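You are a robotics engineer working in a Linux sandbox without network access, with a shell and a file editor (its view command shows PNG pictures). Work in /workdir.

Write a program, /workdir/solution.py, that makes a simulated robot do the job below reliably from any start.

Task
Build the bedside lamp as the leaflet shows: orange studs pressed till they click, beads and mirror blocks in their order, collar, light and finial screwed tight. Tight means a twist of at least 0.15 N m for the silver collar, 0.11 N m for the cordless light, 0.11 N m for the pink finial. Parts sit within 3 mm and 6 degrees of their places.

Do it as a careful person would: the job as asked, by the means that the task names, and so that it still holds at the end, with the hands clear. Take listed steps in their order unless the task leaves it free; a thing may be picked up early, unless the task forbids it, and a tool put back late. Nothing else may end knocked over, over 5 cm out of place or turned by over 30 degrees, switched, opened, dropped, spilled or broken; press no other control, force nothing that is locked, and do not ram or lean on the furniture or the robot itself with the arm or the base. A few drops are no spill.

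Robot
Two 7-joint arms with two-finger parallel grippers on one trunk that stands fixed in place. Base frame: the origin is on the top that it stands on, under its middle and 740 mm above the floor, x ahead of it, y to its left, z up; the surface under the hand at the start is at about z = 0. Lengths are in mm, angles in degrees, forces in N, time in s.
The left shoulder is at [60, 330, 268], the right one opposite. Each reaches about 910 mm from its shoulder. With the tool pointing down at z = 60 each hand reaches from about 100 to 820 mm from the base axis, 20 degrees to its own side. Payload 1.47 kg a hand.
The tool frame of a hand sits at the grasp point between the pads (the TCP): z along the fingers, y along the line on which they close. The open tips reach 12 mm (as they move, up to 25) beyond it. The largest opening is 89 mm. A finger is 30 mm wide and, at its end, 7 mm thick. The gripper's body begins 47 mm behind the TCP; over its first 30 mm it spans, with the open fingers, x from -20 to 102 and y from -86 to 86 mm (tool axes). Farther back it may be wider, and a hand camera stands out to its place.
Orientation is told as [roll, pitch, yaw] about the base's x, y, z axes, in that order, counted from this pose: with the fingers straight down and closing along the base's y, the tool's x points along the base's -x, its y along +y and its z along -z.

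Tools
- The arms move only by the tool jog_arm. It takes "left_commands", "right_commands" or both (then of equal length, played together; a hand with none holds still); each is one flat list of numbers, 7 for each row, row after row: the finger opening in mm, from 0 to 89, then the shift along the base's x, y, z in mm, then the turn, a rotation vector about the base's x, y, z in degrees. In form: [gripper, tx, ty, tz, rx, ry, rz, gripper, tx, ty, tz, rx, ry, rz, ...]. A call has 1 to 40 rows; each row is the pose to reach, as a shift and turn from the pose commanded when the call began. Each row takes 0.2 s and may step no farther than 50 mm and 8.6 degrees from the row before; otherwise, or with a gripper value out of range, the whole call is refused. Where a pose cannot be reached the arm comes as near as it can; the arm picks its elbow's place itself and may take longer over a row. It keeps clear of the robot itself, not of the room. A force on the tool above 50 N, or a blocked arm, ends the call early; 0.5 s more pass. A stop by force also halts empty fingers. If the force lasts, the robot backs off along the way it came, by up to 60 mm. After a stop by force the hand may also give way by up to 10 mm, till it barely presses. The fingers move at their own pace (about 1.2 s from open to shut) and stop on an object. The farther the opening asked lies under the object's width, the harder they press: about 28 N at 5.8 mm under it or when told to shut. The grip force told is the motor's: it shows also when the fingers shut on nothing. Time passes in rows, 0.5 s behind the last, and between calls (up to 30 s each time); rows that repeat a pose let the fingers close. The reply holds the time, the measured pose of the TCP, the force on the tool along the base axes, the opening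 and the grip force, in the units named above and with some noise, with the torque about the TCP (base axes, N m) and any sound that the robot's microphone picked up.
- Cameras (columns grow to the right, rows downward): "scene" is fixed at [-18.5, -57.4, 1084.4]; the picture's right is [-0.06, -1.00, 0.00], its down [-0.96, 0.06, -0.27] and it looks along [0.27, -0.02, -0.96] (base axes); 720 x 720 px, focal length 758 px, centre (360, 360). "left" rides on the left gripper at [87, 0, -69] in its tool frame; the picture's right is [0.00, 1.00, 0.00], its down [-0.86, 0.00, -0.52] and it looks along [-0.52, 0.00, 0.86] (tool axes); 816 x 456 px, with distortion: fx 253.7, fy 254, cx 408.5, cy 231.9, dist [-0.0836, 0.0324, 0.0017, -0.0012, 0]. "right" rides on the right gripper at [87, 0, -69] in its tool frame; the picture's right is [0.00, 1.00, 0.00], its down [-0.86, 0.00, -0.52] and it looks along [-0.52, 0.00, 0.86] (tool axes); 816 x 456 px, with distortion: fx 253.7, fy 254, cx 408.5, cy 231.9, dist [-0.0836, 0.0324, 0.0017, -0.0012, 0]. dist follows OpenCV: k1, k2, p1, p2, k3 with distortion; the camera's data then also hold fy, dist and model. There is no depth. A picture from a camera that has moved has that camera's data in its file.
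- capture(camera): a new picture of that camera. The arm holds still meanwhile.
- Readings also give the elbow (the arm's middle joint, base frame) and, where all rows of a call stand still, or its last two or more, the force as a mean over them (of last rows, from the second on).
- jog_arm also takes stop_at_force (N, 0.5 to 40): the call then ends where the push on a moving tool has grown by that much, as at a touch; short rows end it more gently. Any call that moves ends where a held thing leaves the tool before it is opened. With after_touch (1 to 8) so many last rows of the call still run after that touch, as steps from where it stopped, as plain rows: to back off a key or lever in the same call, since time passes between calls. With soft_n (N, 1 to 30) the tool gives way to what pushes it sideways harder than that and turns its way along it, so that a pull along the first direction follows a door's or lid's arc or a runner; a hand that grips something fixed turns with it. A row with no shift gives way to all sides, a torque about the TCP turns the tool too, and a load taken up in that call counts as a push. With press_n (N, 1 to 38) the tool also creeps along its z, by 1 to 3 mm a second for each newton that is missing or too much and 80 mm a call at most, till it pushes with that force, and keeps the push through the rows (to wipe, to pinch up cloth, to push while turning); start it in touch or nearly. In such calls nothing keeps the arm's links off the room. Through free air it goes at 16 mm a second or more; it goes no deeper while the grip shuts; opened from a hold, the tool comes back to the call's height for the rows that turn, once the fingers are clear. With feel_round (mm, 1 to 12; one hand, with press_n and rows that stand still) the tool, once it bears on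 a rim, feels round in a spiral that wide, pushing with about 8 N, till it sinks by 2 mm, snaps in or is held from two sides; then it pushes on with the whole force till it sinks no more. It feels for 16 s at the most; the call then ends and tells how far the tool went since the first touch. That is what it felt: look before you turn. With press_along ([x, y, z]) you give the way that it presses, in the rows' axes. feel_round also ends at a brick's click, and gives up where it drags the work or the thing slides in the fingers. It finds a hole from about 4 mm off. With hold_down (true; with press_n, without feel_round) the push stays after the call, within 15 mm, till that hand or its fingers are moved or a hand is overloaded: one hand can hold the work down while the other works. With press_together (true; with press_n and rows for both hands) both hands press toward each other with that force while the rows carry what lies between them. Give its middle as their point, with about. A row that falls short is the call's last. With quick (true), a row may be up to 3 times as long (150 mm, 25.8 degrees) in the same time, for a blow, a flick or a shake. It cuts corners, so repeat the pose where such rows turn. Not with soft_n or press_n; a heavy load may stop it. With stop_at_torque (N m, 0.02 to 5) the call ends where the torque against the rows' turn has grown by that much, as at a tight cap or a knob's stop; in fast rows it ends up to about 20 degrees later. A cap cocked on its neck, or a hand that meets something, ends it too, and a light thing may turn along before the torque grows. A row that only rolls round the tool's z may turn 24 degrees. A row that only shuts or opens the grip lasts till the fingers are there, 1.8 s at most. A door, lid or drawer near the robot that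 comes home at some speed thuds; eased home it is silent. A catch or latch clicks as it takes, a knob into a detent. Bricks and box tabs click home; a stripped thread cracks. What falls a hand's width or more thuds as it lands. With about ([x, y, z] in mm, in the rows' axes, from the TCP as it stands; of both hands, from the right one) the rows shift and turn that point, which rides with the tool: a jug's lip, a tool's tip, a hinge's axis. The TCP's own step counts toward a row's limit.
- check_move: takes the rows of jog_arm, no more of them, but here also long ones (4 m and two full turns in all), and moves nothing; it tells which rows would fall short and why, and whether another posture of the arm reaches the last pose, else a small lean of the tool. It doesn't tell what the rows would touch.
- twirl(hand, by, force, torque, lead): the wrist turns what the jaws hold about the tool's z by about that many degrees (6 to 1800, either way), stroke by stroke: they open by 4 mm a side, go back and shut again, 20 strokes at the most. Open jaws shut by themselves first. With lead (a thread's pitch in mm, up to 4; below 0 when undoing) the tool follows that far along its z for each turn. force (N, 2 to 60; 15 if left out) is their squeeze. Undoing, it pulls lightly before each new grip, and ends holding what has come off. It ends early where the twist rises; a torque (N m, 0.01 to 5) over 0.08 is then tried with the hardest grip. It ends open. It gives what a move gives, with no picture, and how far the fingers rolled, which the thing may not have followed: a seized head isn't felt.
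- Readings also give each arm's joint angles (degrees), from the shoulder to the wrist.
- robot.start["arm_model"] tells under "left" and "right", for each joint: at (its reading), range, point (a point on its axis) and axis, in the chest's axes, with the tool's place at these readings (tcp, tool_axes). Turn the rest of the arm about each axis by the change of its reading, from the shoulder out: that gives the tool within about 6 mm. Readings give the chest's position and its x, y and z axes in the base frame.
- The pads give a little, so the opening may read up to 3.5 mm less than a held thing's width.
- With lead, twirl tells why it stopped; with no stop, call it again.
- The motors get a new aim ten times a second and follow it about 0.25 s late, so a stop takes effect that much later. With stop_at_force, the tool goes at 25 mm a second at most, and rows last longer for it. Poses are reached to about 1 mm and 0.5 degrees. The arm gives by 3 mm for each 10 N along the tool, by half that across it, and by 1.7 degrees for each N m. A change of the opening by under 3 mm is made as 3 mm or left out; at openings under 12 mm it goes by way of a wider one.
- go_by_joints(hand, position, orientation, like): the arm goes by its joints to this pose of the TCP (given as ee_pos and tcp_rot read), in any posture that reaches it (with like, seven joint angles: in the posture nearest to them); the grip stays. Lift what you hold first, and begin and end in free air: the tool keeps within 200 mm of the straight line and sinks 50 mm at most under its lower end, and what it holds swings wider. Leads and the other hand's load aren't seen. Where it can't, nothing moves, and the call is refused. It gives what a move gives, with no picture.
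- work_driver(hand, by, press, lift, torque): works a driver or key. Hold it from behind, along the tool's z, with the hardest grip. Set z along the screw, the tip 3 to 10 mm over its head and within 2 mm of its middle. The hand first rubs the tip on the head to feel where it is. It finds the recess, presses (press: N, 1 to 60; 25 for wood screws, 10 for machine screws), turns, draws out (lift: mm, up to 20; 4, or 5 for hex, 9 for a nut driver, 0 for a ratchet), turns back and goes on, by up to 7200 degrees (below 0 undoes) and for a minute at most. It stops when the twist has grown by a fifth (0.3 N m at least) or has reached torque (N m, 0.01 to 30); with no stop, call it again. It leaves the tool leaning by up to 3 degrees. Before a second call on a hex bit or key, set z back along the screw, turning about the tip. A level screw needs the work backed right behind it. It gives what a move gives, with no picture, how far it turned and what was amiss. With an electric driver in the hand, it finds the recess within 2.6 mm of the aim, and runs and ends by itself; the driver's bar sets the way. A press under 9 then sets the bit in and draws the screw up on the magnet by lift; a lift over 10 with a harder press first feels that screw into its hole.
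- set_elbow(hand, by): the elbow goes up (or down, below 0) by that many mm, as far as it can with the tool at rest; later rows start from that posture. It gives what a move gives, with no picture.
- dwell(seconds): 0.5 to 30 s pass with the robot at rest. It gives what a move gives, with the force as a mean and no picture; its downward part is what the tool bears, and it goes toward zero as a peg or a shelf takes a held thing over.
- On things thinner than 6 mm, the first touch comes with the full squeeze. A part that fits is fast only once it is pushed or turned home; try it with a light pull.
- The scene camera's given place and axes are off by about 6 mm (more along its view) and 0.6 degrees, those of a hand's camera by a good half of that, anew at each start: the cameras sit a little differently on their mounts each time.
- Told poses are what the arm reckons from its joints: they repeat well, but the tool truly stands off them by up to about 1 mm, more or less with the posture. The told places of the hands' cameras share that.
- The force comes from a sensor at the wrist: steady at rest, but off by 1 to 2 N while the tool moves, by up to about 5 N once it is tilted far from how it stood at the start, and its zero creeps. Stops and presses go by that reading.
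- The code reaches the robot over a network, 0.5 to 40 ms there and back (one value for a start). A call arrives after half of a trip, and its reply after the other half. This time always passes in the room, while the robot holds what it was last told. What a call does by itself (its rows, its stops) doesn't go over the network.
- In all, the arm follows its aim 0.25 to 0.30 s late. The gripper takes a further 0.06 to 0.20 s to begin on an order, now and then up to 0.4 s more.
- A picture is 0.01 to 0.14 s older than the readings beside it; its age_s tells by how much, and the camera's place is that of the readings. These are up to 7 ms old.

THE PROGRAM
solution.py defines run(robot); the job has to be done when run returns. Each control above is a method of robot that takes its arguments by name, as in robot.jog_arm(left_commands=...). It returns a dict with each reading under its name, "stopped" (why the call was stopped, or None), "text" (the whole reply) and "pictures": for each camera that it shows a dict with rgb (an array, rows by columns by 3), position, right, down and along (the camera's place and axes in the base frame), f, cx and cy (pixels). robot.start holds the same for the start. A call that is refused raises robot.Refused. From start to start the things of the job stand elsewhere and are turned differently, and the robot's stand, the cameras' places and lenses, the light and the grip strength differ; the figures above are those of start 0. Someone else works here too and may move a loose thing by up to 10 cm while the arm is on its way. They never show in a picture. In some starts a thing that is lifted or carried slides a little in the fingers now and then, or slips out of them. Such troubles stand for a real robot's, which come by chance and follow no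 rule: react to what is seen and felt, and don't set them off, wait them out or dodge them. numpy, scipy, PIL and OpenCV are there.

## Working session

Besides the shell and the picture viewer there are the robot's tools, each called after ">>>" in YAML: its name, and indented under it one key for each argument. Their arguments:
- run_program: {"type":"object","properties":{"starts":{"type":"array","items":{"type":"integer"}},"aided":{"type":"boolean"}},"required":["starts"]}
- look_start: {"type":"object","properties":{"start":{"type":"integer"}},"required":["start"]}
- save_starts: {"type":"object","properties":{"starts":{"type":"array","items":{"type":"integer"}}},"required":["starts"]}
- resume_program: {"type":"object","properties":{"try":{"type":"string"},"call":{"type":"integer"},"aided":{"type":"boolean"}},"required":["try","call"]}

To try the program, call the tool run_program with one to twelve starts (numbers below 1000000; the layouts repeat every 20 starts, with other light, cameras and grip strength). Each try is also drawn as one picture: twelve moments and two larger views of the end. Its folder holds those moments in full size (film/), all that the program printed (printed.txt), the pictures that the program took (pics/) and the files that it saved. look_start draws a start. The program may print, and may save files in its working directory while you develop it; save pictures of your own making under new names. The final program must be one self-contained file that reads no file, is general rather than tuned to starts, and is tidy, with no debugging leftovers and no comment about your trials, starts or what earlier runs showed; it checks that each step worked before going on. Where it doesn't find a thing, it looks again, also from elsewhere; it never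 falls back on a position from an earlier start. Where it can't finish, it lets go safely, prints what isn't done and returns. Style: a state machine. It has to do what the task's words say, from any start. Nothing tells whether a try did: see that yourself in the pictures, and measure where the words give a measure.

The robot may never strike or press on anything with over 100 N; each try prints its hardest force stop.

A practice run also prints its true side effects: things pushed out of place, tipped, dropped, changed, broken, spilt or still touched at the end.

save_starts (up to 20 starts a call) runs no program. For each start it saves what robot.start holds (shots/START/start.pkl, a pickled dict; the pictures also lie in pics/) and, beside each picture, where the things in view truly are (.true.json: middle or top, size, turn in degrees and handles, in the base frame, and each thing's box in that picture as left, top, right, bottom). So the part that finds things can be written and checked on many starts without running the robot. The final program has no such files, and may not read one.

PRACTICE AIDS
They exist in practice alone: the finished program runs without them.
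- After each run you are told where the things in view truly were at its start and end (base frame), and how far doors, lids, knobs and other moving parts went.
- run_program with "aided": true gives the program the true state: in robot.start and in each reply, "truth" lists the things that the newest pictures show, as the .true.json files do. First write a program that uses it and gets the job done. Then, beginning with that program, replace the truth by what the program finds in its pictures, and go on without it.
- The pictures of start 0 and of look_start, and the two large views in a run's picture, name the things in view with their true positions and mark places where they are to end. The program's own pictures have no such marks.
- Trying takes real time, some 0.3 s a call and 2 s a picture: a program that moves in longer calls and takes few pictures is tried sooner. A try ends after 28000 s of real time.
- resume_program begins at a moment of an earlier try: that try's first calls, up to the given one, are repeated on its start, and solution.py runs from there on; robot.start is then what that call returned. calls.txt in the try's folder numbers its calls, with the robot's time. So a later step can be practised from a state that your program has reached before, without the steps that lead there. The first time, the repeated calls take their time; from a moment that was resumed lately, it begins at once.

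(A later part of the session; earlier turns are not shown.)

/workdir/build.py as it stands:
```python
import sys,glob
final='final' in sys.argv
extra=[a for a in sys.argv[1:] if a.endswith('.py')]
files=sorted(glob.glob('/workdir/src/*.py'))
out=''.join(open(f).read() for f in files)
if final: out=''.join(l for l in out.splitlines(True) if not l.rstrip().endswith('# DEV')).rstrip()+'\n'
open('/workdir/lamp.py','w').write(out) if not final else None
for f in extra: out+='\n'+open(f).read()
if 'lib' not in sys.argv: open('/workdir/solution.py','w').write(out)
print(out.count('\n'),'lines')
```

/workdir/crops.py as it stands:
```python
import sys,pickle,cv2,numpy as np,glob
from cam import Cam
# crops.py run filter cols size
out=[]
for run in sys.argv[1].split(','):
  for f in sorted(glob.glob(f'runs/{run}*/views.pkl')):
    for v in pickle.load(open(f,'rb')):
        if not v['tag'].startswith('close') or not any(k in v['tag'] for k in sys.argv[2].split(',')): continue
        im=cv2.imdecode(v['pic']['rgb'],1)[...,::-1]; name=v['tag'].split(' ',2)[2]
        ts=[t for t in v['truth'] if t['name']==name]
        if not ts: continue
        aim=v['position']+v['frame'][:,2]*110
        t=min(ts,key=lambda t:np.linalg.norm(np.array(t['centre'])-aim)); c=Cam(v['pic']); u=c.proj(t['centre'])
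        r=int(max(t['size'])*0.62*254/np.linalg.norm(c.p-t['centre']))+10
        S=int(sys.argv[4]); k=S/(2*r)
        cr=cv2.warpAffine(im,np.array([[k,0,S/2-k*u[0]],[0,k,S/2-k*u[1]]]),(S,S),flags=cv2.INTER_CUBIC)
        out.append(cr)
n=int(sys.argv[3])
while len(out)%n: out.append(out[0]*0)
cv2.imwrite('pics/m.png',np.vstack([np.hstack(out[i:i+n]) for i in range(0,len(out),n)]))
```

View /workdir/pics/m.png

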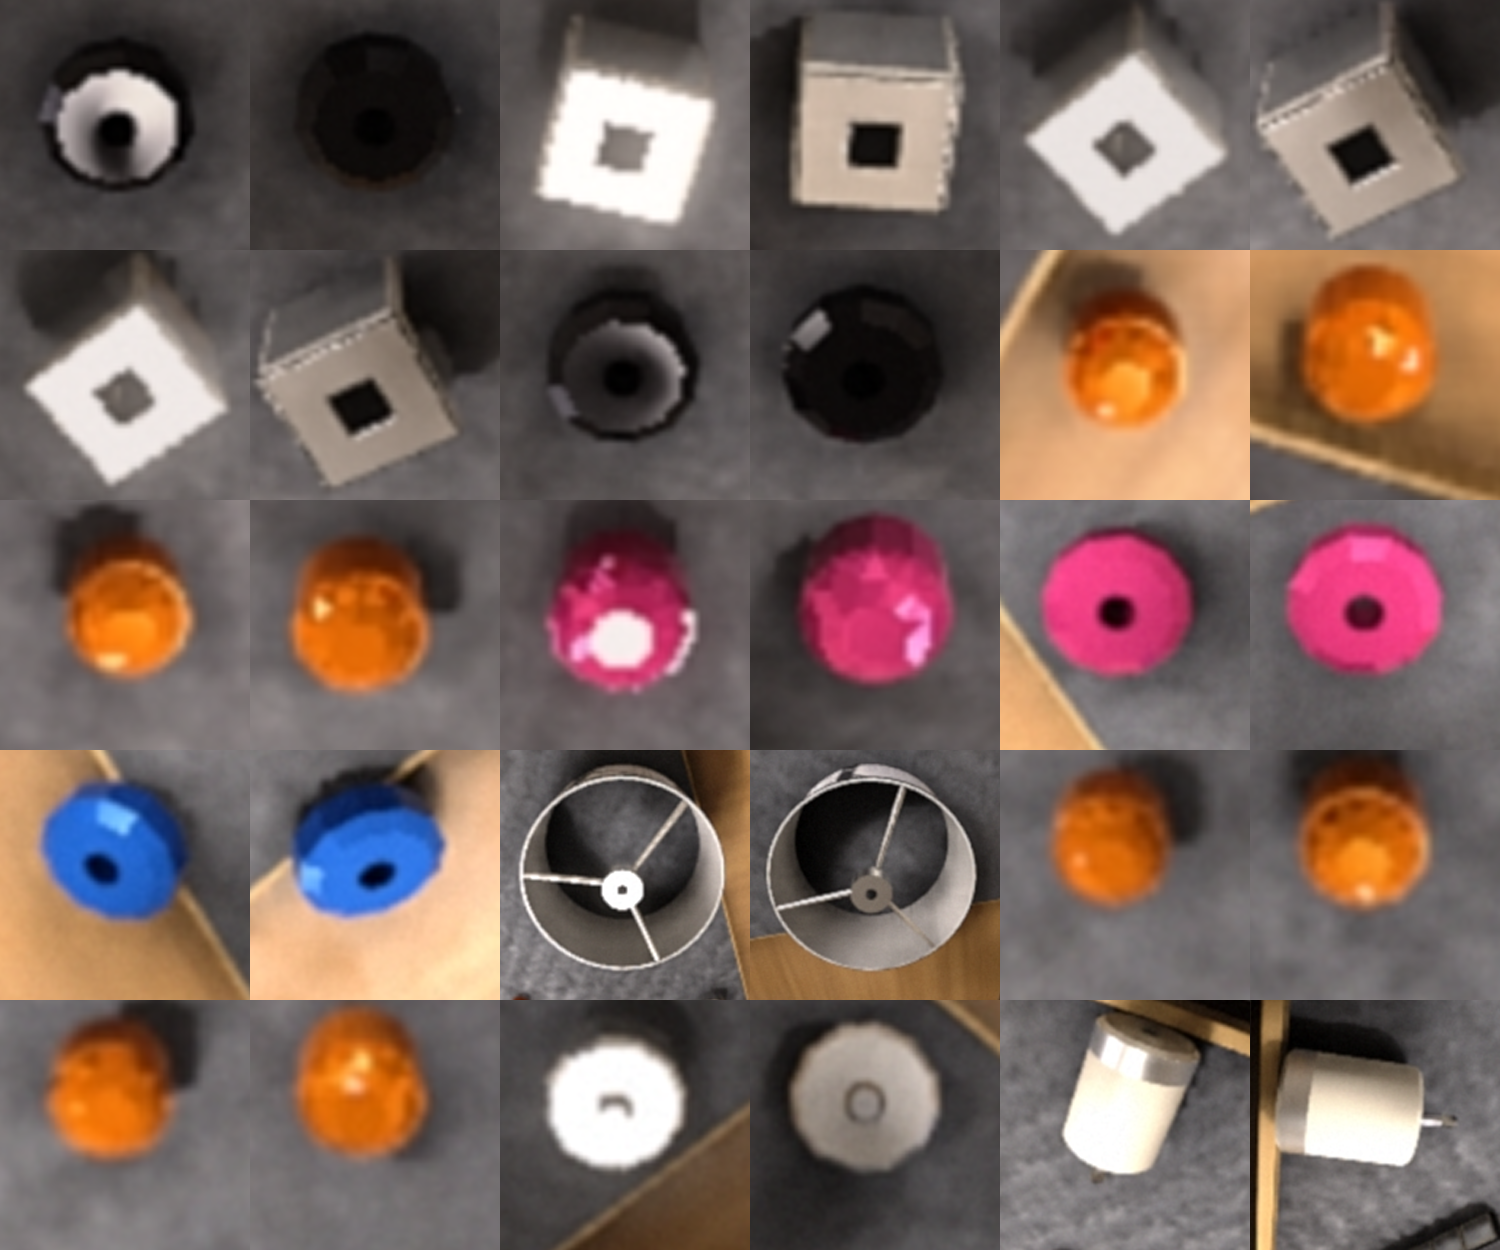

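```bash
cd /workdir
sed -i "s/    print('\\\\n'\*2000)/    print(('_'*100+'\\\\n')*8)/" dev/collect.py; tail -2 dev/collect.py; python build.py dev/collect.py
```

```text
    print('real time',time.time()-t0,len(log))
    print(('_'*100+'\n')*8)
565 lines
```

>>> run_program:
  starts: [2,3,10,12,18,9,16,5,17]
  aided: true

```text
start 2: the program ran to its end; ended at 228 s after 205 calls; force stops 0; side effects: none; picture: runs/014_start2/film.png
truly, at the start (base frame, mm): lamp base middle [395.0, -30.0, 93.0], turned 149.0 degrees; black bead middle [283.0, -61.0, 17.0], turned 131.0 degrees; mirror block middle [370.0, 259.0, 24.0], turned 45.0 degrees; pink bead middle [184.0, 260.0, 14.0], turned 76.0 degrees; mirror block middle [474.0, 298.0, 24.0], turned 40.0 degrees; blue bead middle [250.0, 15.0, 17.0], turned 93.0 degrees; mirror block middle [367.0, 114.0, 24.0], turned -60.0 degrees; black bead middle [308.0, 355.0, 17.0], turned 130.0 degrees; lamp shade middle [395.0, -285.0, 51.0], turned -90.0 degrees; orange gem stud middle [168.0, 82.0, 9.0], turned 119.0 degrees; orange gem stud middle [142.0, -22.0, 9.0], turned 107.0 degrees; orange gem stud middle [267.0, -309.0, 19.0], turned -55.0 degrees; orange gem stud middle [497.0, -280.0, 19.0], turned 25.0 degrees; silver collar middle [365.0, -384.0, 22.0], turned -51.0 degrees; cordless light middle [376.0, -139.0, 31.0], turned 119.0 degrees; pink finial middle [495.0, 62.0, 21.0], turned -159.0 degrees
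truly, at the end (base frame, mm): lamp base middle [395.0, -30.0, 93.0], turned 149.0 degrees; black bead middle [283.0, -61.0, 17.0], turned 131.0 degrees; mirror block middle [370.0, 259.0, 24.0], turned 45.0 degrees; pink bead middle [184.0, 260.0, 14.0], turned 76.0 degrees; mirror block middle [474.0, 298.0, 24.0], turned 40.0 degrees; blue bead middle [250.0, 15.0, 17.0], turned 93.0 degrees; mirror block middle [367.0, 114.0, 24.0], turned -60.0 degrees; black bead middle [308.0, 355.0, 17.0], turned 130.0 degrees; lamp shade middle [395.0, -285.0, 51.0], turned -90.0 degrees; orange gem stud middle [168.0, 82.0, 9.0], turned 119.0 degrees; orange gem stud middle [142.0, -22.0, 9.0], turned 107.0 degrees; orange gem stud middle [267.0, -309.0, 19.0], turned -55.0 degrees; orange gem stud middle [497.0, -280.0, 19.0], turned 25.0 degrees; silver collar middle [365.0, -384.0, 22.0], turned -51.0 degrees; cordless light middle [304.0, -149.0, 29.0], turned -125.0 degrees; pink finial middle [495.0, 62.0, 21.0], turned -159.0 degrees
 79 -93]  
      . r jog_a  [ 266.6 -309.1  120.2] [  0   0 -80] F [0 0 0] w 88.9 q   
      . r jog_a  [ 266.6 -309.5  231.8] [  0   0 -80] F [ 0  0 -1] w 88.9 q   
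      . r go_by  [ 497.4 -280.2  231.8] [   0    0 -180] F [0 0 0] w 88.9 q [  5  -6   2 122   0  63   6]  
      . r jog_a  [ 496.4 -279.9  149.1] [   0    0 -180] F [0 0 0] w 88.9 q   
      . r jog_a  [ 496.3 -279.8  233. ] [   0    0 -180] F [0 0 0] w 88.9 q   
      . r go_by  [ 497.4 -279.6  231.5] [  0   0 -80] F [0 0 0] w 88.9 q [  9  -5  -2 122   0  63 -93]  
      . r jog_a  [ 496.1 -280.6  120.1] [  0   0 -80] F [0 0 0] w 88.9 q   
      . r jog_a  [ 496.7 -280.6  232.8] [  0   0 -80] F [0 0 0] w 88.9 q   
      . r go_by  [ 364.5 -384.2  231.9] [  0   0 160] F [0 0 0] w 88.9 q [-10 -32   0 146   0  66  10]  
      . r jog_a  [ 365.4 -383.4  149.6] [  0   0 160] F [0 0 0] w 88.9 q   
      . r jog_a  [ 365.2 -383.5  232.5] [  0   0 160] F [0 0 0] w 88.9 q   
      . r go_by  [ 365.  -384.2  231.4] [   0    0 -100] F [0 0 0] w 88.9 q [ -9 -32  -1 146  -1  66 -89]  
      . r jog_a  [ 364.4 -383.7  120.3] [   0    0 -100] F [0 0 0] w 88.9 q   
      . r jog_a  [ 364.9 -384.   232.4] [   0    0 -100] F [0 0 0] w 88.9 q   
      . r go_by  [ 375.7 -139.   231.9] [   0    0 -140] F [0 0 0] w 88.9 q [ 30 -20   1 136   0  63  -9]  
      . r jog_a  [ 375.9 -139.1  134.3] [   0    0 -140] F [0 0 0] w 88.9 q   
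      . r jog_a  [ 376.2 -138.7  232. ] [   0    0 -140] F [0 0 0] w 88.9 q   
      . r go_by  [ 376.2 -138.9  231.6] [  0   0 120] F [0 0 0] w 88.9 q [ 28 -20   3 136   1  63  90]  
      . r jog_a  [ 375.9 -138.7  104.6] [  0   0 120] F [0 0 0] w 88.9 q   
real time 486.98491859436035 48
____________________________________________________________________________________________________
____________________________________________________________________________________________________
____________________________________________________________________________________________________
____________________________________________________________________________________________________
____________________________________________________________________________________________________
____________________________________________________________________________________________________
____________________________________________________________________________________________________
____________________________________________________________________________________________________

start 3: the program ran to its end; ended at 217 s after 205 calls; force stops 0; side effects: none; picture: runs/014_start3/film.png
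truly, at the start (base frame, mm): lamp base middle [393.0, 17.0, 93.0], turned 12.0 degrees; black bead middle [55.0, 74.0, 7.0], turned 170.0 degrees; mirror block middle [407.0, 354.0, 24.0], turned -69.0 degrees; pink bead middle [201.0, 31.0, 17.0], turned -9.0 degrees; mirror block middle [493.0, 190.0, 24.0], turned 60.0 degrees; blue bead middle [218.0, 112.0, 17.0], turned 67.0 degrees; mirror block middle [310.0, 156.0, 24.0], turned 99.0 degrees; black bead middle [458.0, 275.0, 17.0], turned 116.0 degrees; lamp shade middle [242.0, -359.0, 51.0], turned -8.0 degrees; orange gem stud middle [161.0, -256.0, 9.0], turned 12.0 degrees; orange gem stud middle [241.0, -71.0, 19.0], turned 75.0 degrees; orange gem stud middle [168.0, -116.0, 8.0], turned -59.0 degrees; orange gem stud middle [412.0, -152.0, 19.0], turned -91.0 degrees; silver collar middle [375.0, -110.0, 22.0], turned 81.0 degrees; cordless light middle [472.0, -124.0, 31.0], turned 70.0 degrees; pink finial middle [485.0, -14.0, 21.0], turned 136.0 degrees
truly, at the end (base frame, mm): lamp base middle [393.0, 17.0, 93.0], turned 12.0 degrees; black bead middle [55.0, 74.0, 7.0], turned 170.0 degrees; mirror block middle [407.0, 354.0, 24.0], turned -69.0 degrees; pink bead middle [201.0, 31.0, 17.0], turned -9.0 degrees; mirror block middle [493.0, 190.0, 24.0], turned 60.0 degrees; blue bead middle [218.0, 112.0, 17.0], turned 67.0 degrees; mirror block middle [310.0, 156.0, 24.0], turned 99.0 degrees; black bead middle [458.0, 275.0, 17.0], turned 116.0 degrees; lamp shade middle [242.0, -359.0, 51.0], turned -8.0 degrees; orange gem stud middle [161.0, -256.0, 9.0], turned 12.0 degrees; orange gem stud middle [241.0, -71.0, 19.0], turned 75.0 degrees; orange gem stud middle [168.0, -116.0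, 8.0], turned -59.0 degrees; orange gem stud middle [412.0, -152.0, 19.0], turned -91.0 degrees; silver collar middle [375.0, -110.0, 22.0], turned 81.0 degrees; cordless light middle [474.0, -218.0, 29.0], turned -38.0 degrees; pink finial middle [485.0, -14.0, 21.0], turned 136.0 degrees
29 -14  -2 132   0  63 -93]  
      . r jog_a  [ 411.6 -151.6  119.7] [  0   0 -60] F [0 0 0] w 88.8 q   
      . r jog_a  [ 411.3 -151.9  232.3] [  0   0 -60] F [0 0 0] w 88.8 q   
      . r go_by  [ 375.2 -109.4  231.9] [   0    0 -140] F [0 0 0] w 88.8 q [ 34 -16   1 133   0  63  -5]  
      . r jog_a  [ 374.7 -110.7  150.2] [   0    0 -140] F [0 0 0] w 88.8 q   
      . r jog_a  [ 374.7 -110.6  232.2] [   0    0 -140] F [0 0 0] w 88.8 q   
      . r go_by  [ 374.9 -110.1  231.8] [  0   0 120] F [0 0 0] w 88.8 q [ 32 -16   3 133   1  63  94]  
      . r jog_a  [ 374.9 -109.4  120.2] [  0   0 120] F [0 0 0] w 88.8 q   
      . r jog_a  [ 374.8 -110.2  232.1] [  0   0 120] F [0 0 0] w 88.8 q   
      . r go_by  [ 472.7 -123.8  232.4] [   0    0 -160] F [0 0 0] w 88.8 q [ 30  -2  -3 118   0  64   7]  
      . r jog_a  [ 470.9 -124.1  133.9] [   0    0 -160] F [0 0 0] w 88.8 q   
      . r jog_a  [ 470.5 -124.3  232.3] [   0    0 -160] F [0 0 0] w 88.8 q   
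      . r go_by  [ 471.7 -124.4  231.9] [  0   0 -60] F [0 0 0] w 88.8 q [ 29  -2  -3 118   0  63 -94]  
      . r jog_a  [ 472.4 -123.3  104.5] [  0   0 -60] F [0 0 0] w 88.8 q   
      . r jog_a  [ 472.4 -123.1  232.8] [  0   0 -60] F [0 0 0] w 88.8 q   
      . r go_by  [485.  -13.7 231.8] [   0    0 -140] F [0 0 0] w 88.8 q [ 35  11   2 103   0  66  -3]  
      . r jog_a  [484.3 -14.4 149.9] [   0    0 -140] F [0 0 0] w 88.8 q   
      . r jog_a  [484.8 -14.2 232.2] [   0    0 -140] F [0 0 0] w 88.8 q   
      . r go_by  [484.9 -14.  232.1] [  0   0 120] F [0 0 0] w 88.8 q [ 40  11  -4 102   1  66  96]  
      . r jog_a  [485.1 -14.3 119.9] [  0   0 120] F [0 0 0] w 88.8 q   
real time 466.6139590740204 48
____________________________________________________________________________________________________
____________________________________________________________________________________________________
____________________________________________________________________________________________________
____________________________________________________________________________________________________
____________________________________________________________________________________________________
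____________________________________________________________________________________________________
____________________________________________________________________________________________________
____________________________________________________________________________________________________

start 10: the program ran to its end; ended at 232 s after 208 calls; force stops 0; side effects: none; picture: runs/014_start10/film.png
truly, at the start (base frame, mm): lamp base middle [269.0, 36.0, 93.0], turned -109.0 degrees; black bead middle [56.0, 152.0, 7.0], turned 20.0 degrees; mirror block middle [384.0, -117.0, 24.0], turned -16.0 degrees; pink bead middle [2.0, 209.0, 7.0], turned 97.0 degrees; mirror block middle [272.0, 298.0, 24.0], turned 64.0 degrees; blue bead middle [86.0, 29.0, 7.0], turned 71.0 degrees; mirror block middle [293.0, 202.0, 24.0], turned 42.0 degrees; black bead middle [348.0, 141.0, 17.0], turned -112.0 degrees; lamp shade middle [321.0, -299.0, 51.0], turned 87.0 degrees; orange gem stud middle [230.0, -260.0, 19.0], turned -147.0 degrees; orange gem stud middle [128.0, -166.0, 9.0], turned 104.0 degrees; orange gem stud middle [115.0, -129.0, 9.0], turned 97.0 degrees; orange gem stud middle [271.0, -446.0, 19.0], turned -25.0 degrees; silver collar middle [282.0, -399.0, 22.0], turned 39.0 degrees; cordless light middle [348.0, -180.0, 31.0], turned 160.0 degrees; pink finial middle [339.0, 275.0, 21.0], turned 26.0 degrees
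truly, at the end (base frame, mm): lamp base middle [269.0, 36.0, 93.0], turned -109.0 degrees; black bead middle [56.0, 152.0, 7.0], turned 20.0 degrees; mirror block middle [384.0, -117.0, 24.0], turned -16.0 degrees; pink bead middle [2.0, 209.0, 7.0], turned 97.0 degrees; mirror block middle [272.0, 298.0, 24.0], turned 64.0 degrees; blue bead middle [86.0, 29.0, 7.0], turned 71.0 degrees; mirror block middle [293.0, 202.0, 24.0], turned 42.0 degrees; black bead middle [348.0, 141.0, 17.0], turned -112.0 degrees; lamp shade middle [321.0, -299.0, 51.0], turned 87.0 degrees; orange gem stud middle [230.0, -260.0, 19.0], turned -147.0 degrees; orange gem stud middle [128.0, -166.0, 9.0], turned 104.0 degrees; orange gem stud middle [115.0, -129.0, 9.0], turned 97.0 degrees; cordless light middle [348.0, -180.0, 31.0], turned 160.0 degrees; pink finial middle [339.0, 275.0, 21.0], turned 26.0 degrees; grey project board middle [305.0, -55.0, 13.0], turned -90.0 degrees; leaflet middle [577.0, -55.0, 133.0], turned -90.0 degrees
 [  50  -35   -6  146   11   83 -138]  
      . r jog_a  [ 149.1 -129.6  103.4] [ 0 20  0] F [0 0 0] w 88.8 q   
      . r jog_a  [ 196.9 -129.1  236.8] [ 0 20  0] F [0 0 0] w 88.8 q   
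      . r go_by  [ 270.8 -446.3  232.1] [  0   0 160] F [0 0 0] w 88.8 q [-29 -49   0 155   0  74  -9]  
      . r jog_a  [ 271.  -445.3  149.9] [  0   0 160] F [0 0 0] w 88.8 q   
      . r jog_a  [ 271.  -445.4  232. ] [  0   0 160] F [0 0 0] w 88.8 q   
      . r go_by  [ 271.3 -445.7  231.7] [ 0  0 60] F [0 0 0] w 88.8 q [-30 -49   1 155   1  74  90]  
      . r jog_a  [ 270.8 -446.3  120.5] [ 0  0 60] F [0 0 0] w 88.8 q   
      . r jog_a  [ 270.5 -445.9  231.8] [ 0  0 60] F [0 0 0] w 88.8 q   
      . r go_by  [ 281.9 -398.8  231.8] [  0   0 160] F [0 0 0] w 88.8 q [-17 -51   0 156   0  75   3]  
      . r jog_a  [ 282.4 -399.   150.3] [  0   0 160] F [0 0 0] w 88.8 q   
      . r jog_a  [ 281.7 -399.   231.6] [  0   0 160] F [0 0 0] w 88.8 q   
      . r go_by  [ 281.7 -398.8  231.7] [   0    0 -100] F [0 0 0] w 88.8 q [-18 -51   1 156   1  75 -98]  
      . r jog_a  [ 281.9 -399.1  120.5] [   0    0 -100] F [0 0 0] w 88.8 q   
      . r jog_a  [ 281.9 -399.   231.1] [   0    0 -100] F [0 0 0] w 88.8 q   
      . r go_by  [ 348.  -179.6  231.5] [   0    0 -160] F [0 0 0] w 88.8 q [ 26 -29   1 143   1  66   7]  
      . r jog_a  [ 347.6 -180.7  134.7] [   0    0 -160] F [0 0 0] w 88.8 q   
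      . r jog_a  [ 347.6 -180.4  232. ] [   0    0 -160] F [0 0 0] w 88.8 q   
      . r go_by  [ 348.  -180.4  231.7] [  0   0 -60] F [0 0 0] w 88.8 q [ 28 -29   0 143   0  65 -93]  
      . r jog_a  [ 347.6 -179.6  104.3] [  0   0 -60] F [0 0 0] w 88.8 q   
real time 512.575357913971 48
____________________________________________________________________________________________________
____________________________________________________________________________________________________
____________________________________________________________________________________________________
____________________________________________________________________________________________________
____________________________________________________________________________________________________
____________________________________________________________________________________________________
____________________________________________________________________________________________________
____________________________________________________________________________________________________

start 12: the program ran to its end; ended at 219 s after 202 calls; force stops 0; side effects: none; picture: runs/014_start12/film.png
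truly, at the start (base frame, mm): lamp base middle [440.0, 137.0, 93.0], turned 11.0 degrees; black bead middle [270.0, -87.0, 17.0], turned 161.0 degrees; mirror block middle [406.0, -135.0, 24.0], turned 169.0 degrees; pink bead middle [229.0, 281.0, 17.0], turned -145.0 degrees; mirror block middle [317.0, 77.0, 24.0], turned 106.0 degrees; blue bead middle [235.0, 163.0, 17.0], turned 11.0 degrees; mirror block middle [480.0, -49.0, 24.0], turned 122.0 degrees; black bead middle [340.0, 225.0, 17.0], turned -11.0 degrees; lamp shade middle [436.0, -457.0, 51.0], turned -16.0 degrees; orange gem stud middle [146.0, 59.0, 8.0], turned -135.0 degrees; orange gem stud middle [189.0, -80.0, 19.0], turned 99.0 degrees; orange gem stud middle [308.0, -226.0, 19.0], turned -7.0 degrees; orange gem stud middle [319.0, -344.0, 19.0], turned -4.0 degrees; silver collar middle [393.0, -209.0, 22.0], turned 90.0 degrees; cordless light middle [399.0, -284.0, 31.0], turned 0.0 degrees; pink finial middle [319.0, -4.0, 21.0], turned 139.0 degrees
truly, at the end (base frame, mm): lamp base middle [440.0, 137.0, 93.0], turned 11.0 degrees; black bead middle [270.0, -87.0, 17.0], turned 161.0 degrees; mirror block middle [406.0, -135.0, 24.0], turned 169.0 degrees; pink bead middle [229.0, 281.0, 17.0], turned -145.0 degrees; mirror block middle [317.0, 77.0, 24.0], turned 106.0 degrees; blue bead middle [235.0, 163.0, 17.0], turned 11.0 degrees; mirror block middle [480.0, -49.0, 24.0], turned 122.0 degrees; black bead middle [340.0, 225.0, 17.0], turned -11.0 degrees; lamp shade middle [436.0, -457.0, 51.0], turned -16.0 degrees; orange gem stud middle [146.0, 59.0, 8.0], turned -135.0 degrees; orange gem stud middle [189.0, -80.0, 19.0], turned 99.0 degrees; orange gem stud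 middle [308.0, -226.0, 19.0], turned -7.0 degrees; orange gem stud middle [319.0, -344.0, 19.0], turned -4.0 degrees; pink finial middle [319.0, -4.0, 21.0], turned 139.0 degrees; grey project board middle [353.0, -125.0, 13.0], turned -90.0 degrees; leaflet middle [627.0, -105.0, 133.0], turned -90.0 degrees

      . r jog_a  [ 319.  -344.   120.1] [ 0  0 80] F [0 0 0] w 88.9 q   
      . r jog_a  [ 318.6 -343.7  231.9] [ 0  0 80] F [0 0 0] w 88.9 q   
      . r go_by  [ 392.4 -208.6  231.3] [   0    0 -160] F [ 0 -1  1] w 88.9 q [ 21 -22  -1 138  -1  64   1]  
      . r jog_a  [ 393.4 -209.2  150.5] [   0    0 -160] F [0 0 0] w 88.9 q   
      . r jog_a  [ 393.6 -209.6  232.6] [   0    0 -160] F [0 0 0] w 88.9 q   
      . r go_by  [ 393.  -209.1  232.1] [  0   0 -60] F [ 0 -1  0] w 88.9 q [  20  -23    0  138    0   64 -100]  
      . r jog_a  [ 392.7 -208.4  119.8] [  0   0 -60] F [ 0 -1  0] w 88.9 q   
      . r jog_a  [ 392.5 -209.3  231.9] [  0   0 -60] F [ 0 -1  0] w 88.9 q   
      . r go_by  [ 398.7 -284.   231.5] [   0    0 -180] F [0 0 0] w 88.9 q [  7 -25   0 141   0  64   7]  
      . r jog_a  [ 399.3 -283.8  134.7] [   0    0 -180] F [0 0 0] w 88.9 q   
      . r jog_a  [ 399.  -284.   232.4] [   0    0 -180] F [ 0 -1  0] w 88.9 q   
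      . r go_by  [ 399.2 -284.   232.1] [  0   0 -80] F [0 0 0] w 88.9 q [ 10 -25  -2 140  -1  65 -91]  
      . r jog_a  [ 398.7 -284.2  103.8] [  0   0 -80] F [0 0 0] w 88.9 q   
      . r jog_a  [ 399.  -284.3  232.5] [  0   0 -80] F [ 0 -1  0] w 88.9 q   
      . r go_by  [319.2  -3.5 231.9] [   0    0 -120] F [ 0 -1  0] w 88.9 q [ 51 -10   0 127   0  63  -8]  
      . r jog_a  [318.9  -4.3 150.2] [   0    0 -120] F [ 0 -1  0] w 88.9 q   
      . r jog_a  [318.3  -4.4 232.1] [   0    0 -120] F [-1  0  0] w 88.9 q   
      . r go_by  [318.8  -4.1 231.7] [  0   0 140] F [0 0 0] w 88.9 q [ 45 -10   6 127   1  63  91]  
      . r jog_a  [318.7  -4.4 119.9] [  0   0 140] F [1 0 0] w 88.9 q   
real time 467.62375378608704 47
____________________________________________________________________________________________________
____________________________________________________________________________________________________
____________________________________________________________________________________________________
____________________________________________________________________________________________________
____________________________________________________________________________________________________
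____________________________________________________________________________________________________
____________________________________________________________________________________________________
____________________________________________________________________________________________________

start 18: the program ran to its end; ended at 222 s after 206 calls; force stops 0; side effects: none; picture: runs/014_start18/film.png
truly, at the start (base frame, mm): lamp base middle [354.0, -92.0, 93.0], turned 9.0 degrees; black bead middle [114.0, 105.0, 7.0], turned -79.0 degrees; mirror block middle [358.0, 65.0, 24.0], turned -134.0 degrees; pink bead middle [298.0, 41.0, 17.0], turned 153.0 degrees; mirror block middle [404.0, 225.0, 24.0], turned -113.0 degrees; blue bead middle [281.0, 296.0, 17.0], turned -111.0 degrees; mirror block middle [484.0, -64.0, 24.0], turned 100.0 degrees; black bead middle [427.0, 156.0, 17.0], turned -32.0 degrees; lamp shade middle [433.0, -418.0, 51.0], turned -119.0 degrees; orange gem stud middle [206.0, 35.0, 19.0], turned 75.0 degrees; orange gem stud middle [271.0, -199.0, 19.0], turned 65.0 degrees; orange gem stud middle [267.0, -146.0, 19.0], turned -7.0 degrees; orange gem stud middle [255.0, -429.0, 19.0], turned -123.0 degrees; silver collar middle [138.0, -445.0, 12.0], turned -15.0 degrees; cordless light middle [395.0, -238.0, 31.0], turned 3.0 degrees; pink finial middle [338.0, 161.0, 21.0], turned -47.0 degrees
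truly, at the end (base frame, mm): lamp base middle [354.0, -92.0, 93.0], turned 9.0 degrees; black bead middle [114.0, 105.0, 7.0], turned -79.0 degrees; mirror block middle [358.0, 65.0, 24.0], turned -134.0 degrees; pink bead middle [298.0, 41.0, 17.0], turned 153.0 degrees; mirror block middle [404.0, 225.0, 24.0], turned -113.0 degrees; blue bead middle [281.0, 296.0, 17.0], turned -111.0 degrees; mirror block middle [484.0, -64.0, 24.0], turned 100.0 degrees; black bead middle [427.0, 156.0, 17.0], turned -32.0 degrees; lamp shade middle [433.0, -418.0, 51.0], turned -119.0 degrees; orange gem stud middle [206.0, 35.0, 19.0], turned 75.0 degrees; orange gem stud middle [271.0, -199.0, 19.0], turned 65.0 degrees; orange gem stud middle [267.0, -146.0, 19.0], turned -7.0 degrees; orange gem stud middle [255.0, -429.0, 19.0], turned -123.0 degrees; silver collar middle [138.0, -445.0, 12.0], turned -15.0 degrees; cordless light middle [395.0, -238.0, 31.0], turned 3.0 degrees; pink finial middle [338.0, 161.0, 21.0], turned -47.0 degrees

      . r jog_a  [ 267.  -146.1  231.4] [  0   0 140] F [0 0 0] w 88.8 q   
      . r go_by  [ 255.  -428.9  232. ] [  0   0 160] F [0 0 0] w 88.8 q [-27 -54   0 158   0  77  -7]  
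      . r jog_a  [ 255.2 -429.1  149.7] [  0   0 160] F [0 0 0] w 88.8 q   
      . r jog_a  [ 254.8 -429.3  232.7] [  0   0 160] F [0 0 0] w 88.8 q   
      . r go_by  [ 254.8 -429.2  232.3] [ 0  0 60] F [0 0 0] w 88.8 q [-28 -55   1 158   1  77  92]  
      . r jog_a  [ 255.  -428.1  119.8] [ 0  0 60] F [0 0 0] w 88.8 q   
      . r jog_a  [ 255.  -428.6  231.6] [ 0  0 60] F [0 0 0] w 88.8 q   
      . r go_by  [ 179.2 -516.2  236. ] [  0 -20 120] F [0 0 0] w 88.8 q [-59 -33   0 143   1  89   2]  
      . r jog_a  [ 159.7 -483.   131.8] [  0 -20 120] F [0 0 0] w 88.8 q   
      . r jog_a  [ 179.3 -516.5  236.5] [  0 -20 120] F [0 0 0] w 88.8 q   
      . r go_by  [ 283.9 -322.6  236.4] [   0  -40 -140] F [0 0 0] w 88.8 q [  8 -18   9 136 -13  99 -22]  
      . r jog_a  [ 186.6 -404.2   86.4] [   0  -40 -140] F [0 0 0] w 88.8 q   
      . r jog_a  [ 283.7 -323.2  236.7] [   0  -40 -140] F [0 0 0] w 88.8 q   
      . r go_by  [ 283.2 -322.5  296.4] [   0  -40 -140] F [0 0 0] w 88.8 q [  8 -20   9 127 -13 109 -24]  
      . r go_by  [ 395.  -238.3  232. ] [   0    0 -160] F [0 0 0] w 88.8 q [ 14 -24   1 139   0  65  -5]  
      . r jog_a  [ 394.6 -237.5  134.6] [   0    0 -160] F [0 0 0] w 88.8 q   
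      . r jog_a  [ 394.4 -237.6  232.5] [   0    0 -160] F [0 0 0] w 88.8 q   
      . r go_by  [ 394.9 -238.1  232.1] [  0   0 100] F [0 0 0] w 88.8 q [ 14 -24   1 140   0  64  95]  
      . r jog_a  [ 395.2 -237.8  104.3] [  0   0 100] F [0 0 0] w 88.8 q   
real time 469.6559820175171 48
____________________________________________________________________________________________________
____________________________________________________________________________________________________
____________________________________________________________________________________________________
____________________________________________________________________________________________________
____________________________________________________________________________________________________
____________________________________________________________________________________________________
____________________________________________________________________________________________________
____________________________________________________________________________________________________

start 9: the program ran to its end; ended at 227 s after 206 calls; force stops 0; side effects: none; picture: runs/014_start9/film.png
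truly, at the start (base frame, mm): lamp base middle [310.0, -77.0, 93.0], turned -90.0 degrees; black bead middle [200.0, -141.0, 17.0], turned 142.0 degrees; mirror block middle [385.0, 165.0, 24.0], turned -58.0 degrees; pink bead middle [193.0, 1.0, 17.0], turned 158.0 degrees; mirror block middle [393.0, 43.0, 24.0], turned -118.0 degrees; blue bead middle [246.0, 289.0, 17.0], turned 132.0 degrees; mirror block middle [338.0, 7.0, 24.0], turned 36.0 degrees; black bead middle [447.0, 112.0, 17.0], turned 150.0 degrees; lamp shade middle [390.0, -452.0, 51.0], turned 55.0 degrees; orange gem stud middle [242.0, 27.0, 19.0], turned 143.0 degrees; orange gem stud middle [298.0, -156.0, 19.0], turned -48.0 degrees; orange gem stud middle [171.0, -297.0, 9.0], turned -157.0 degrees; orange gem stud middle [447.0, -322.0, 19.0], turned -62.0 degrees; silver collar middle [371.0, -224.0, 22.0], turned 171.0 degrees; cordless light middle [448.0, -190.0, 31.0], turned 49.0 degrees; pink finial middle [440.0, -137.0, 21.0], turned -176.0 degrees
truly, at the end (base frame, mm): lamp base middle [310.0, -77.0, 93.0], turned -90.0 degrees; black bead middle [200.0, -141.0, 17.0], turned 142.0 degrees; mirror block middle [385.0, 165.0, 24.0], turned -58.0 degrees; pink bead middle [193.0, 1.0, 17.0], turned 158.0 degrees; mirror block middle [393.0, 43.0, 24.0], turned -118.0 degrees; blue bead middle [246.0, 289.0, 17.0], turned 132.0 degrees; mirror block middle [338.0, 7.0, 24.0], turned 36.0 degrees; black bead middle [447.0, 112.0, 17.0], turned 150.0 degrees; lamp shade middle [390.0, -452.0, 51.0], turned 55.0 degrees; orange gem stud middle [242.0, 27.0, 19.0], turned 143.0 degrees; orange gem stud middle [298.0, -156.0, 19.0], turned -48.0 degrees; orange gem stud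 middle [171.0, -297.0, 9.0], turned -157.0 degrees; orange gem stud middle [447.0, -322.0, 19.0], turned -62.0 degrees; silver collar middle [371.0, -224.0, 22.0], turned 171.0 degrees; cordless light middle [448.0, -190.0, 31.0], turned 49.0 degrees; pink finial middle [440.0, -137.0, 21.0], turned -176.0 degrees
  0  63 -99]  
      . r jog_a  [ 446.6 -322.1  120.1] [  0   0 -80] F [0 0 1] w 88.8 q   
      . r jog_a  [ 447.1 -322.2  231.8] [  0   0 -80] F [0 0 0] w 88.8 q   
      . r go_by  [ 371.2 -223.9  232.4] [   0    0 -160] F [0 0 0] w 88.8 q [ 18 -28   1 143   0  65  -1]  
      . r jog_a  [ 370.6 -223.8  149.2] [   0    0 -160] F [0 0 0] w 88.8 q   
      . r jog_a  [ 370.5 -224.   232.8] [   0    0 -160] F [0 0 0] w 88.8 q   
      . r go_by  [ 370.8 -224.1  232.2] [  0   0 100] F [0 0 0] w 88.8 q [ 17 -28   2 143   1  65  98]  
      . r jog_a  [ 370.7 -224.2  119.6] [  0   0 100] F [0 0 0] w 88.8 q   
      . r jog_a  [ 371.5 -224.2  232.8] [  0   0 100] F [0 0 0] w 88.8 q   
      . r go_by  [ 448.3 -189.5  231.4] [   0    0 -160] F [0 0 0] w 88.8 q [ 22 -11  -2 128   0  63   0]  
      . r jog_a  [ 447.7 -190.5  135. ] [   0    0 -160] F [0 0 0] w 88.8 q   
      . r jog_a  [ 447.9 -190.8  232.1] [   0    0 -160] F [0 0 0] w 88.8 q   
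      . r go_by  [ 448.  -189.9  231.9] [  0   0 100] F [0 0 1] w 88.8 q [ 16 -11   4 128   1  63  99]  
      . r jog_a  [ 448.3 -190.3  104.6] [  0   0 100] F [0 0 0] w 88.8 q   
      . r jog_a  [ 447.6 -189.9  232.7] [  0   0 100] F [0 0 0] w 88.8 q   
      . r go_by  [ 440.1 -137.1  232.3] [   0    0 -160] F [0 0 0] w 88.8 q [ 24  -8   2 125   0  63   7]  
      . r jog_a  [ 440.4 -137.1  149.2] [   0    0 -160] F [0 0 0] w 88.8 q   
      . r jog_a  [ 439.7 -136.9  232.4] [   0    0 -160] F [0 0 0] w 88.8 q   
      . r go_by  [ 439.7 -137.   232.1] [  0   0 -60] F [0 0 0] w 88.8 q [ 30  -8  -3 125   0  63 -93]  
      . r jog_a  [ 439.8 -137.2  119.9] [  0   0 -60] F [0 0 1] w 88.8 q   
real time 489.9996864795685 48
____________________________________________________________________________________________________
____________________________________________________________________________________________________
____________________________________________________________________________________________________
____________________________________________________________________________________________________
____________________________________________________________________________________________________
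____________________________________________________________________________________________________
____________________________________________________________________________________________________
____________________________________________________________________________________________________

start 16: the program ran to its end; ended at 226 s after 206 calls; force stops 0; side effects: none; picture: runs/014_start16/film.png
truly, at the start (base frame, mm): lamp base middle [398.0, 130.0, 93.0], turned 113.0 degrees; black bead middle [281.0, 258.0, 17.0], turned -78.0 degrees; mirror block middle [478.0, 279.0, 24.0], turned 179.0 degrees; pink bead middle [278.0, 139.0, 17.0], turned 151.0 degrees; mirror block middle [384.0, 448.0, 24.0], turned 142.0 degrees; blue bead middle [179.0, 268.0, 12.0], turned 152.0 degrees; mirror block middle [445.0, 403.0, 24.0], turned 150.0 degrees; black bead middle [371.0, 250.0, 17.0], turned 130.0 degrees; lamp shade middle [342.0, -260.0, 51.0], turned -173.0 degrees; orange gem stud middle [165.0, -192.0, 9.0], turned -28.0 degrees; orange gem stud middle [191.0, -1.0, 19.0], turned -23.0 degrees; orange gem stud middle [214.0, -143.0, 19.0], turned 77.0 degrees; orange gem stud middle [250.0, -320.0, 19.0], turned -2.0 degrees; silver collar middle [397.0, 11.0, 22.0], turned -118.0 degrees; cordless light middle [367.0, -143.0, 31.0], turned -111.0 degrees; pink finial middle [315.0, 443.0, 21.0], turned 108.0 degrees
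truly, at the end (base frame, mm): lamp base middle [398.0, 130.0, 93.0], turned 113.0 degrees; black bead middle [281.0, 258.0, 17.0], turned -78.0 degrees; mirror block middle [478.0, 279.0, 24.0], turned 179.0 degrees; pink bead middle [278.0, 139.0, 17.0], turned 151.0 degrees; mirror block middle [384.0, 448.0, 24.0], turned 142.0 degrees; blue bead middle [179.0, 268.0, 12.0], turned 152.0 degrees; mirror block middle [445.0, 403.0, 24.0], turned 150.0 degrees; black bead middle [371.0, 250.0, 17.0], turned 130.0 degrees; lamp shade middle [342.0, -260.0, 51.0], turned -173.0 degrees; orange gem stud middle [165.0, -192.0, 9.0], turned -28.0 degrees; orange gem stud middle [191.0, -1.0, 19.0], turned -23.0 degrees; orange gem stud middle [214.0, -143.0, 19.0], turned 77.0 degrees; orange gem stud middle [250.0, -320.0, 19.0], turned -2.0 degrees; silver collar middle [397.0, 11.0, 22.0], turned -118.0 degrees; cordless light middle [367.0, -143.0, 31.0], turned -111.0 degrees; pink finial middle [315.0, 443.0, 21.0], turned 108.0 degrees
[ 68 -23   1 138   0  64 -92]  
      . r jog_a  [190.9  -1.3 120.5] [  0   0 -20] F [0 0 0] w 88.9 q   
      . r jog_a  [191.2  -1.4 231.5] [  0   0 -20] F [ 1  0 -1] w 88.9 q   
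      . r go_by  [ 214.  -143.4  232. ] [   0    0 -120] F [0 0 0] w 88.9 q [ 49 -49   1 155   1  74 -10]  
      . r jog_a  [ 213.9 -143.1  149.7] [   0    0 -120] F [1 0 0] w 88.9 q   
      . r jog_a  [ 213.9 -143.   232. ] [   0    0 -120] F [0 0 0] w 88.9 q   
      . r go_by  [ 214.3 -143.   231.8] [  0   0 140] F [0 0 0] w 88.9 q [ 50 -48   1 155   1  73  90]  
      . r jog_a  [ 213.9 -143.4  120.5] [  0   0 140] F [0 0 0] w 88.9 q   
      . r jog_a  [ 213.7 -143.7  231.7] [  0   0 140] F [0 0 0] w 88.9 q   
      . r go_by  [ 249.8 -320.5  232.1] [  0   0 180] F [1 0 0] w 88.9 q [  3 -63   0 161   0  82   3]  
      . r jog_a  [ 250.3 -319.8  149.4] [  0   0 180] F [0 0 0] w 88.9 q   
      . r jog_a  [ 250.  -319.7  232.7] [  0   0 180] F [0 0 0] w 88.9 q   
      . r go_by  [ 263.9 -242.9  235.8] [ 0 20 80] F [ 0  0 -1] w 88.9 q [ 30 -40   6 149 -10  85 137]  
      . r jog_a  [ 255.1 -286.1  114. ] [ 0 20 80] F [0 0 0] w 88.9 q   
      . r jog_a  [ 262.9 -242.2  235.4] [ 0 20 80] F [1 0 0] w 88.9 q   
      . r go_by  [ 367.3 -142.8  231.9] [   0    0 -140] F [1 0 0] w 88.9 q [ 31 -21   0 137   0  64  -9]  
      . r jog_a  [ 366.9 -143.1  134.4] [   0    0 -140] F [0 0 0] w 88.9 q   
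      . r jog_a  [ 366.5 -143.3  232.6] [   0    0 -140] F [0 0 0] w 88.9 q   
      . r go_by  [ 366.6 -142.9  232.2] [  0   0 120] F [0 0 0] w 88.9 q [ 33 -22  -1 138   0  64  92]  
      . r jog_a  [ 367.  -142.9  104.3] [  0   0 120] F [0 0 0] w 88.9 q   
real time 486.30725359916687 48
____________________________________________________________________________________________________
____________________________________________________________________________________________________
____________________________________________________________________________________________________
____________________________________________________________________________________________________
____________________________________________________________________________________________________
____________________________________________________________________________________________________
____________________________________________________________________________________________________
____________________________________________________________________________________________________

start 5: the program crashed; ended at 0 s after 0 calls; force stops 0; side effects: none; picture: runs/014_start5/film.png
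truly, at the start (base frame, mm): lamp base middle [323.0, 43.0, 93.0], turned -175.0 degrees; mirror block middle [469.0, 47.0, 24.0], turned 77.0 degrees; pink bead middle [254.0, 369.0, 17.0], turned 57.0 degrees; mirror block middle [339.0, 174.0, 24.0], turned -43.0 degrees; blue bead middle [273.0, 220.0, 17.0], turned 74.0 degrees; mirror block middle [480.0, 228.0, 24.0], turned 117.0 degrees; black bead middle [473.0, 294.0, 17.0], turned -26.0 degrees; lamp shade middle [361.0, -241.0, 51.0], turned -97.0 degrees; orange gem stud middle [249.0, 121.0, 19.0], turned -154.0 degrees; orange gem stud middle [174.0, -182.0, 9.0], turned 46.0 degrees; orange gem stud middle [195.0, -137.0, 19.0], turned 45.0 degrees; orange gem stud middle [439.0, -142.0, 19.0], turned -158.0 degrees; silver collar middle [454.0, -96.0, 22.0], turned -68.0 degrees; cordless light middle [334.0, -359.0, 31.0], turned 128.0 degrees; pink finial middle [408.0, 301.0, 21.0], turned 54.0 degrees; leaflet middle [627.0, 45.0, 133.0], turned -90.0 degrees
truly, at the end (base frame, mm): lamp base middle [323.0, 43.0, 93.0], turned -175.0 degrees; mirror block middle [469.0, 47.0, 24.0], turned 77.0 degrees; pink bead middle [254.0, 369.0, 17.0], turned 57.0 degrees; mirror block middle [339.0, 174.0, 24.0], turned -43.0 degrees; blue bead middle [273.0, 220.0, 17.0], turned 74.0 degrees; mirror block middle [480.0, 228.0, 24.0], turned 117.0 degrees; black bead middle [473.0, 294.0, 17.0], turned -26.0 degrees; lamp shade middle [361.0, -241.0, 51.0], turned -97.0 degrees; orange gem stud middle [249.0, 121.0, 19.0], turned -154.0 degrees; orange gem stud middle [174.0, -182.0, 9.0], turned 46.0 degrees; orange gem stud middle [195.0, -137.0, 19.0], turned 45.0 degrees; orange gem stud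 middle [439.0, -142.0, 19.0], turned -158.0 degrees; silver collar middle [454.0, -96.0, 22.0], turned -68.0 degrees; cordless light middle [334.0, -359.0, 31.0], turned 128.0 degrees; pink finial middle [408.0, 301.0, 21.0], turned 54.0 degrees; leaflet middle [627.0, 45.0, 133.0], turned -90.0 degrees
Traceback (most recent call last):
  File "solution.py", line 529, in run
    k=KINDS[t['name']]; c=np.array(t['centre'])
      ~~~~~^^^^^^^^^^^
KeyError: 'leaflet'

start 17: the program ran to its end; ended at 234 s after 205 calls; force stops 0; side effects: none; picture: runs/014_start17/film.png
truly, at the start (base frame, mm): lamp base middle [438.0, 51.0, 93.0], turned 109.0 degrees; black bead middle [254.0, 236.0, 17.0], turned 30.0 degrees; mirror block middle [331.0, 97.0, 24.0], turned 29.0 degrees; pink bead middle [240.0, 354.0, 17.0], turned 40.0 degrees; mirror block middle [475.0, 162.0, 24.0], turned -135.0 degrees; blue bead middle [178.0, 212.0, 14.0], turned 58.0 degrees; mirror block middle [427.0, 302.0, 24.0], turned -34.0 degrees; black bead middle [354.0, 162.0, 17.0], turned 62.0 degrees; lamp shade middle [335.0, -373.0, 51.0], turned -74.0 degrees; orange gem stud middle [154.0, 128.0, 9.0], turned -14.0 degrees; orange gem stud middle [195.0, -224.0, 19.0], turned -122.0 degrees; orange gem stud middle [175.0, -154.0, 9.0], turned 166.0 degrees; orange gem stud middle [350.0, -101.0, 19.0], turned -128.0 degrees; silver collar middle [493.0, -231.0, 22.0], turned 159.0 degrees; cordless light middle [338.0, -172.0, 31.0], turned -31.0 degrees; pink finial middle [345.0, 301.0, 21.0], turned -2.0 degrees
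truly, at the end (base frame, mm): lamp base middle [438.0, 51.0, 93.0], turned 109.0 degrees; black bead middle [254.0, 236.0, 17.0], turned 30.0 degrees; mirror block middle [331.0, 97.0, 24.0], turned 29.0 degrees; pink bead middle [240.0, 354.0, 17.0], turned 40.0 degrees; mirror block middle [475.0, 162.0, 24.0], turned -135.0 degrees; blue bead middle [178.0, 212.0, 14.0], turned 58.0 degrees; mirror block middle [427.0, 302.0, 24.0], turned -34.0 degrees; black bead middle [354.0, 162.0, 17.0], turned 62.0 degrees; lamp shade middle [335.0, -373.0, 51.0], turned -74.0 degrees; orange gem stud middle [154.0, 128.0, 9.0], turned -14.0 degrees; orange gem stud middle [195.0, -224.0, 19.0], turned -122.0 degrees; orange gem stud middle [175.0, -154.0, 9.0], turned 166.0 degrees; orange gem stud middle [350.0, -101.0, 19.0], turned -128.0 degrees; cordless light middle [338.0, -172.0, 31.0], turned -31.0 degrees; pink finial middle [345.0, 301.0, 21.0], turned -2.0 degrees; grey project board middle [350.0, 8.0, 13.0], turned -90.0 degrees
      . r jog_a  [ 206.8 -166.3  104.2] [  0  20 -20] F [0 0 0] w 88.7 q   
      . r jog_a  [ 252.1 -182.5  235.3] [  0  20 -20] F [-1  0  0] w 88.7 q   
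      . r go_by  [ 350.2 -100.6  232.3] [   0    0 -140] F [0 0 0] w 88.7 q [ 37 -19   1 136   1  64  -2]  
      . r jog_a  [ 349.2 -102.   149.2] [   0    0 -140] F [0 0 0] w 88.7 q   
      . r jog_a  [ 349.8 -101.7  232.7] [   0    0 -140] F [ 0  0 -1] w 88.7 q   
      . r go_by  [ 349.6 -100.7  232.3] [  0   0 120] F [0 0 0] w 88.7 q [ 37 -19   1 136   0  64  98]  
      . r jog_a  [ 350.5 -101.2  119.8] [  0   0 120] F [0 0 0] w 88.7 q   
      . r jog_a  [ 350.6 -101.9  231.7] [  0   0 120] F [ 0  0 -1] w 88.7 q   
      . r go_by  [ 493.2 -231.3  232.1] [   0    0 -160] F [0 0 0] w 88.7 q [ 19  -5  -6 122  -1  63  -6]  
      . r jog_a  [ 493.2 -230.9  149.3] [   0    0 -160] F [0 0 0] w 88.7 q   
      . r jog_a  [ 492.8 -230.6  233.1] [   0    0 -160] F [0 0 0] w 88.7 q   
      . r go_by  [ 493.1 -231.3  231.6] [  0   0 100] F [ 0  0 -1] w 88.7 q [ 14  -5  -1 122   0  63  93]  
      . r jog_a  [ 493.2 -231.1  119.8] [  0   0 100] F [0 0 0] w 88.7 q   
      . r jog_a  [ 492.7 -230.6  232.9] [  0   0 100] F [0 0 0] w 88.7 q   
      . r go_by  [ 337.9 -172.2  232.3] [   0    0 -160] F [ 0  0 -1] w 88.7 q [ 29 -30   0 144   0  66   9]  
      . r jog_a  [ 338.5 -172.   134.1] [   0    0 -160] F [0 0 0] w 88.7 q   
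      . r jog_a  [ 338.2 -172.1  232.2] [   0    0 -160] F [0 0 0] w 88.7 q   
      . r go_by  [ 338.3 -172.   232. ] [  0   0 -60] F [0 0 0] w 88.7 q [ 30 -30   0 144   0  66 -90]  
      . r jog_a  [ 337.1 -172.4  104.1] [  0   0 -60] F [0 0 0] w 88.7 q   
real time 490.8182461261749 48
____________________________________________________________________________________________________
____________________________________________________________________________________________________
____________________________________________________________________________________________________
____________________________________________________________________________________________________
____________________________________________________________________________________________________
____________________________________________________________________________________________________
____________________________________________________________________________________________________
____________________________________________________________________________________________________
```

```bash
cd /workdir; for d in runs/01[4-9]* runs/02*; do echo $d; grep -v '^      \.\|^___\|^\s*$' $d/printed.txt | cut -c1-200; done
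```

```text
runs/014_start10
   travel failed no free way for the left arm
   travel failed no free way for the left arm
   travel failed no free way for the left arm
   travel failed no free way for the left arm
real time 512.575357913971 48
runs/014_start12
calib 180 no arm can get there
real time 467.62375378608704 47
runs/014_start16
real time 486.30725359916687 48
runs/014_start17
real time 490.8182461261749 48
runs/014_start18
real time 469.6559820175171 48
runs/014_start2
real time 486.98491859436035 48
runs/014_start3
real time 466.6139590740204 48
runs/014_start5
Traceback (most recent call last):
  File "solution.py", line 529, in run
    k=KINDS[t['name']]; c=np.array(t['centre'])
      ~~~~~^^^^^^^^^^^
KeyError: 'leaflet'
runs/014_start9
real time 489.9996864795685 48
runs/02*grep: runs/02*/printed.txt: No such file or directory
```

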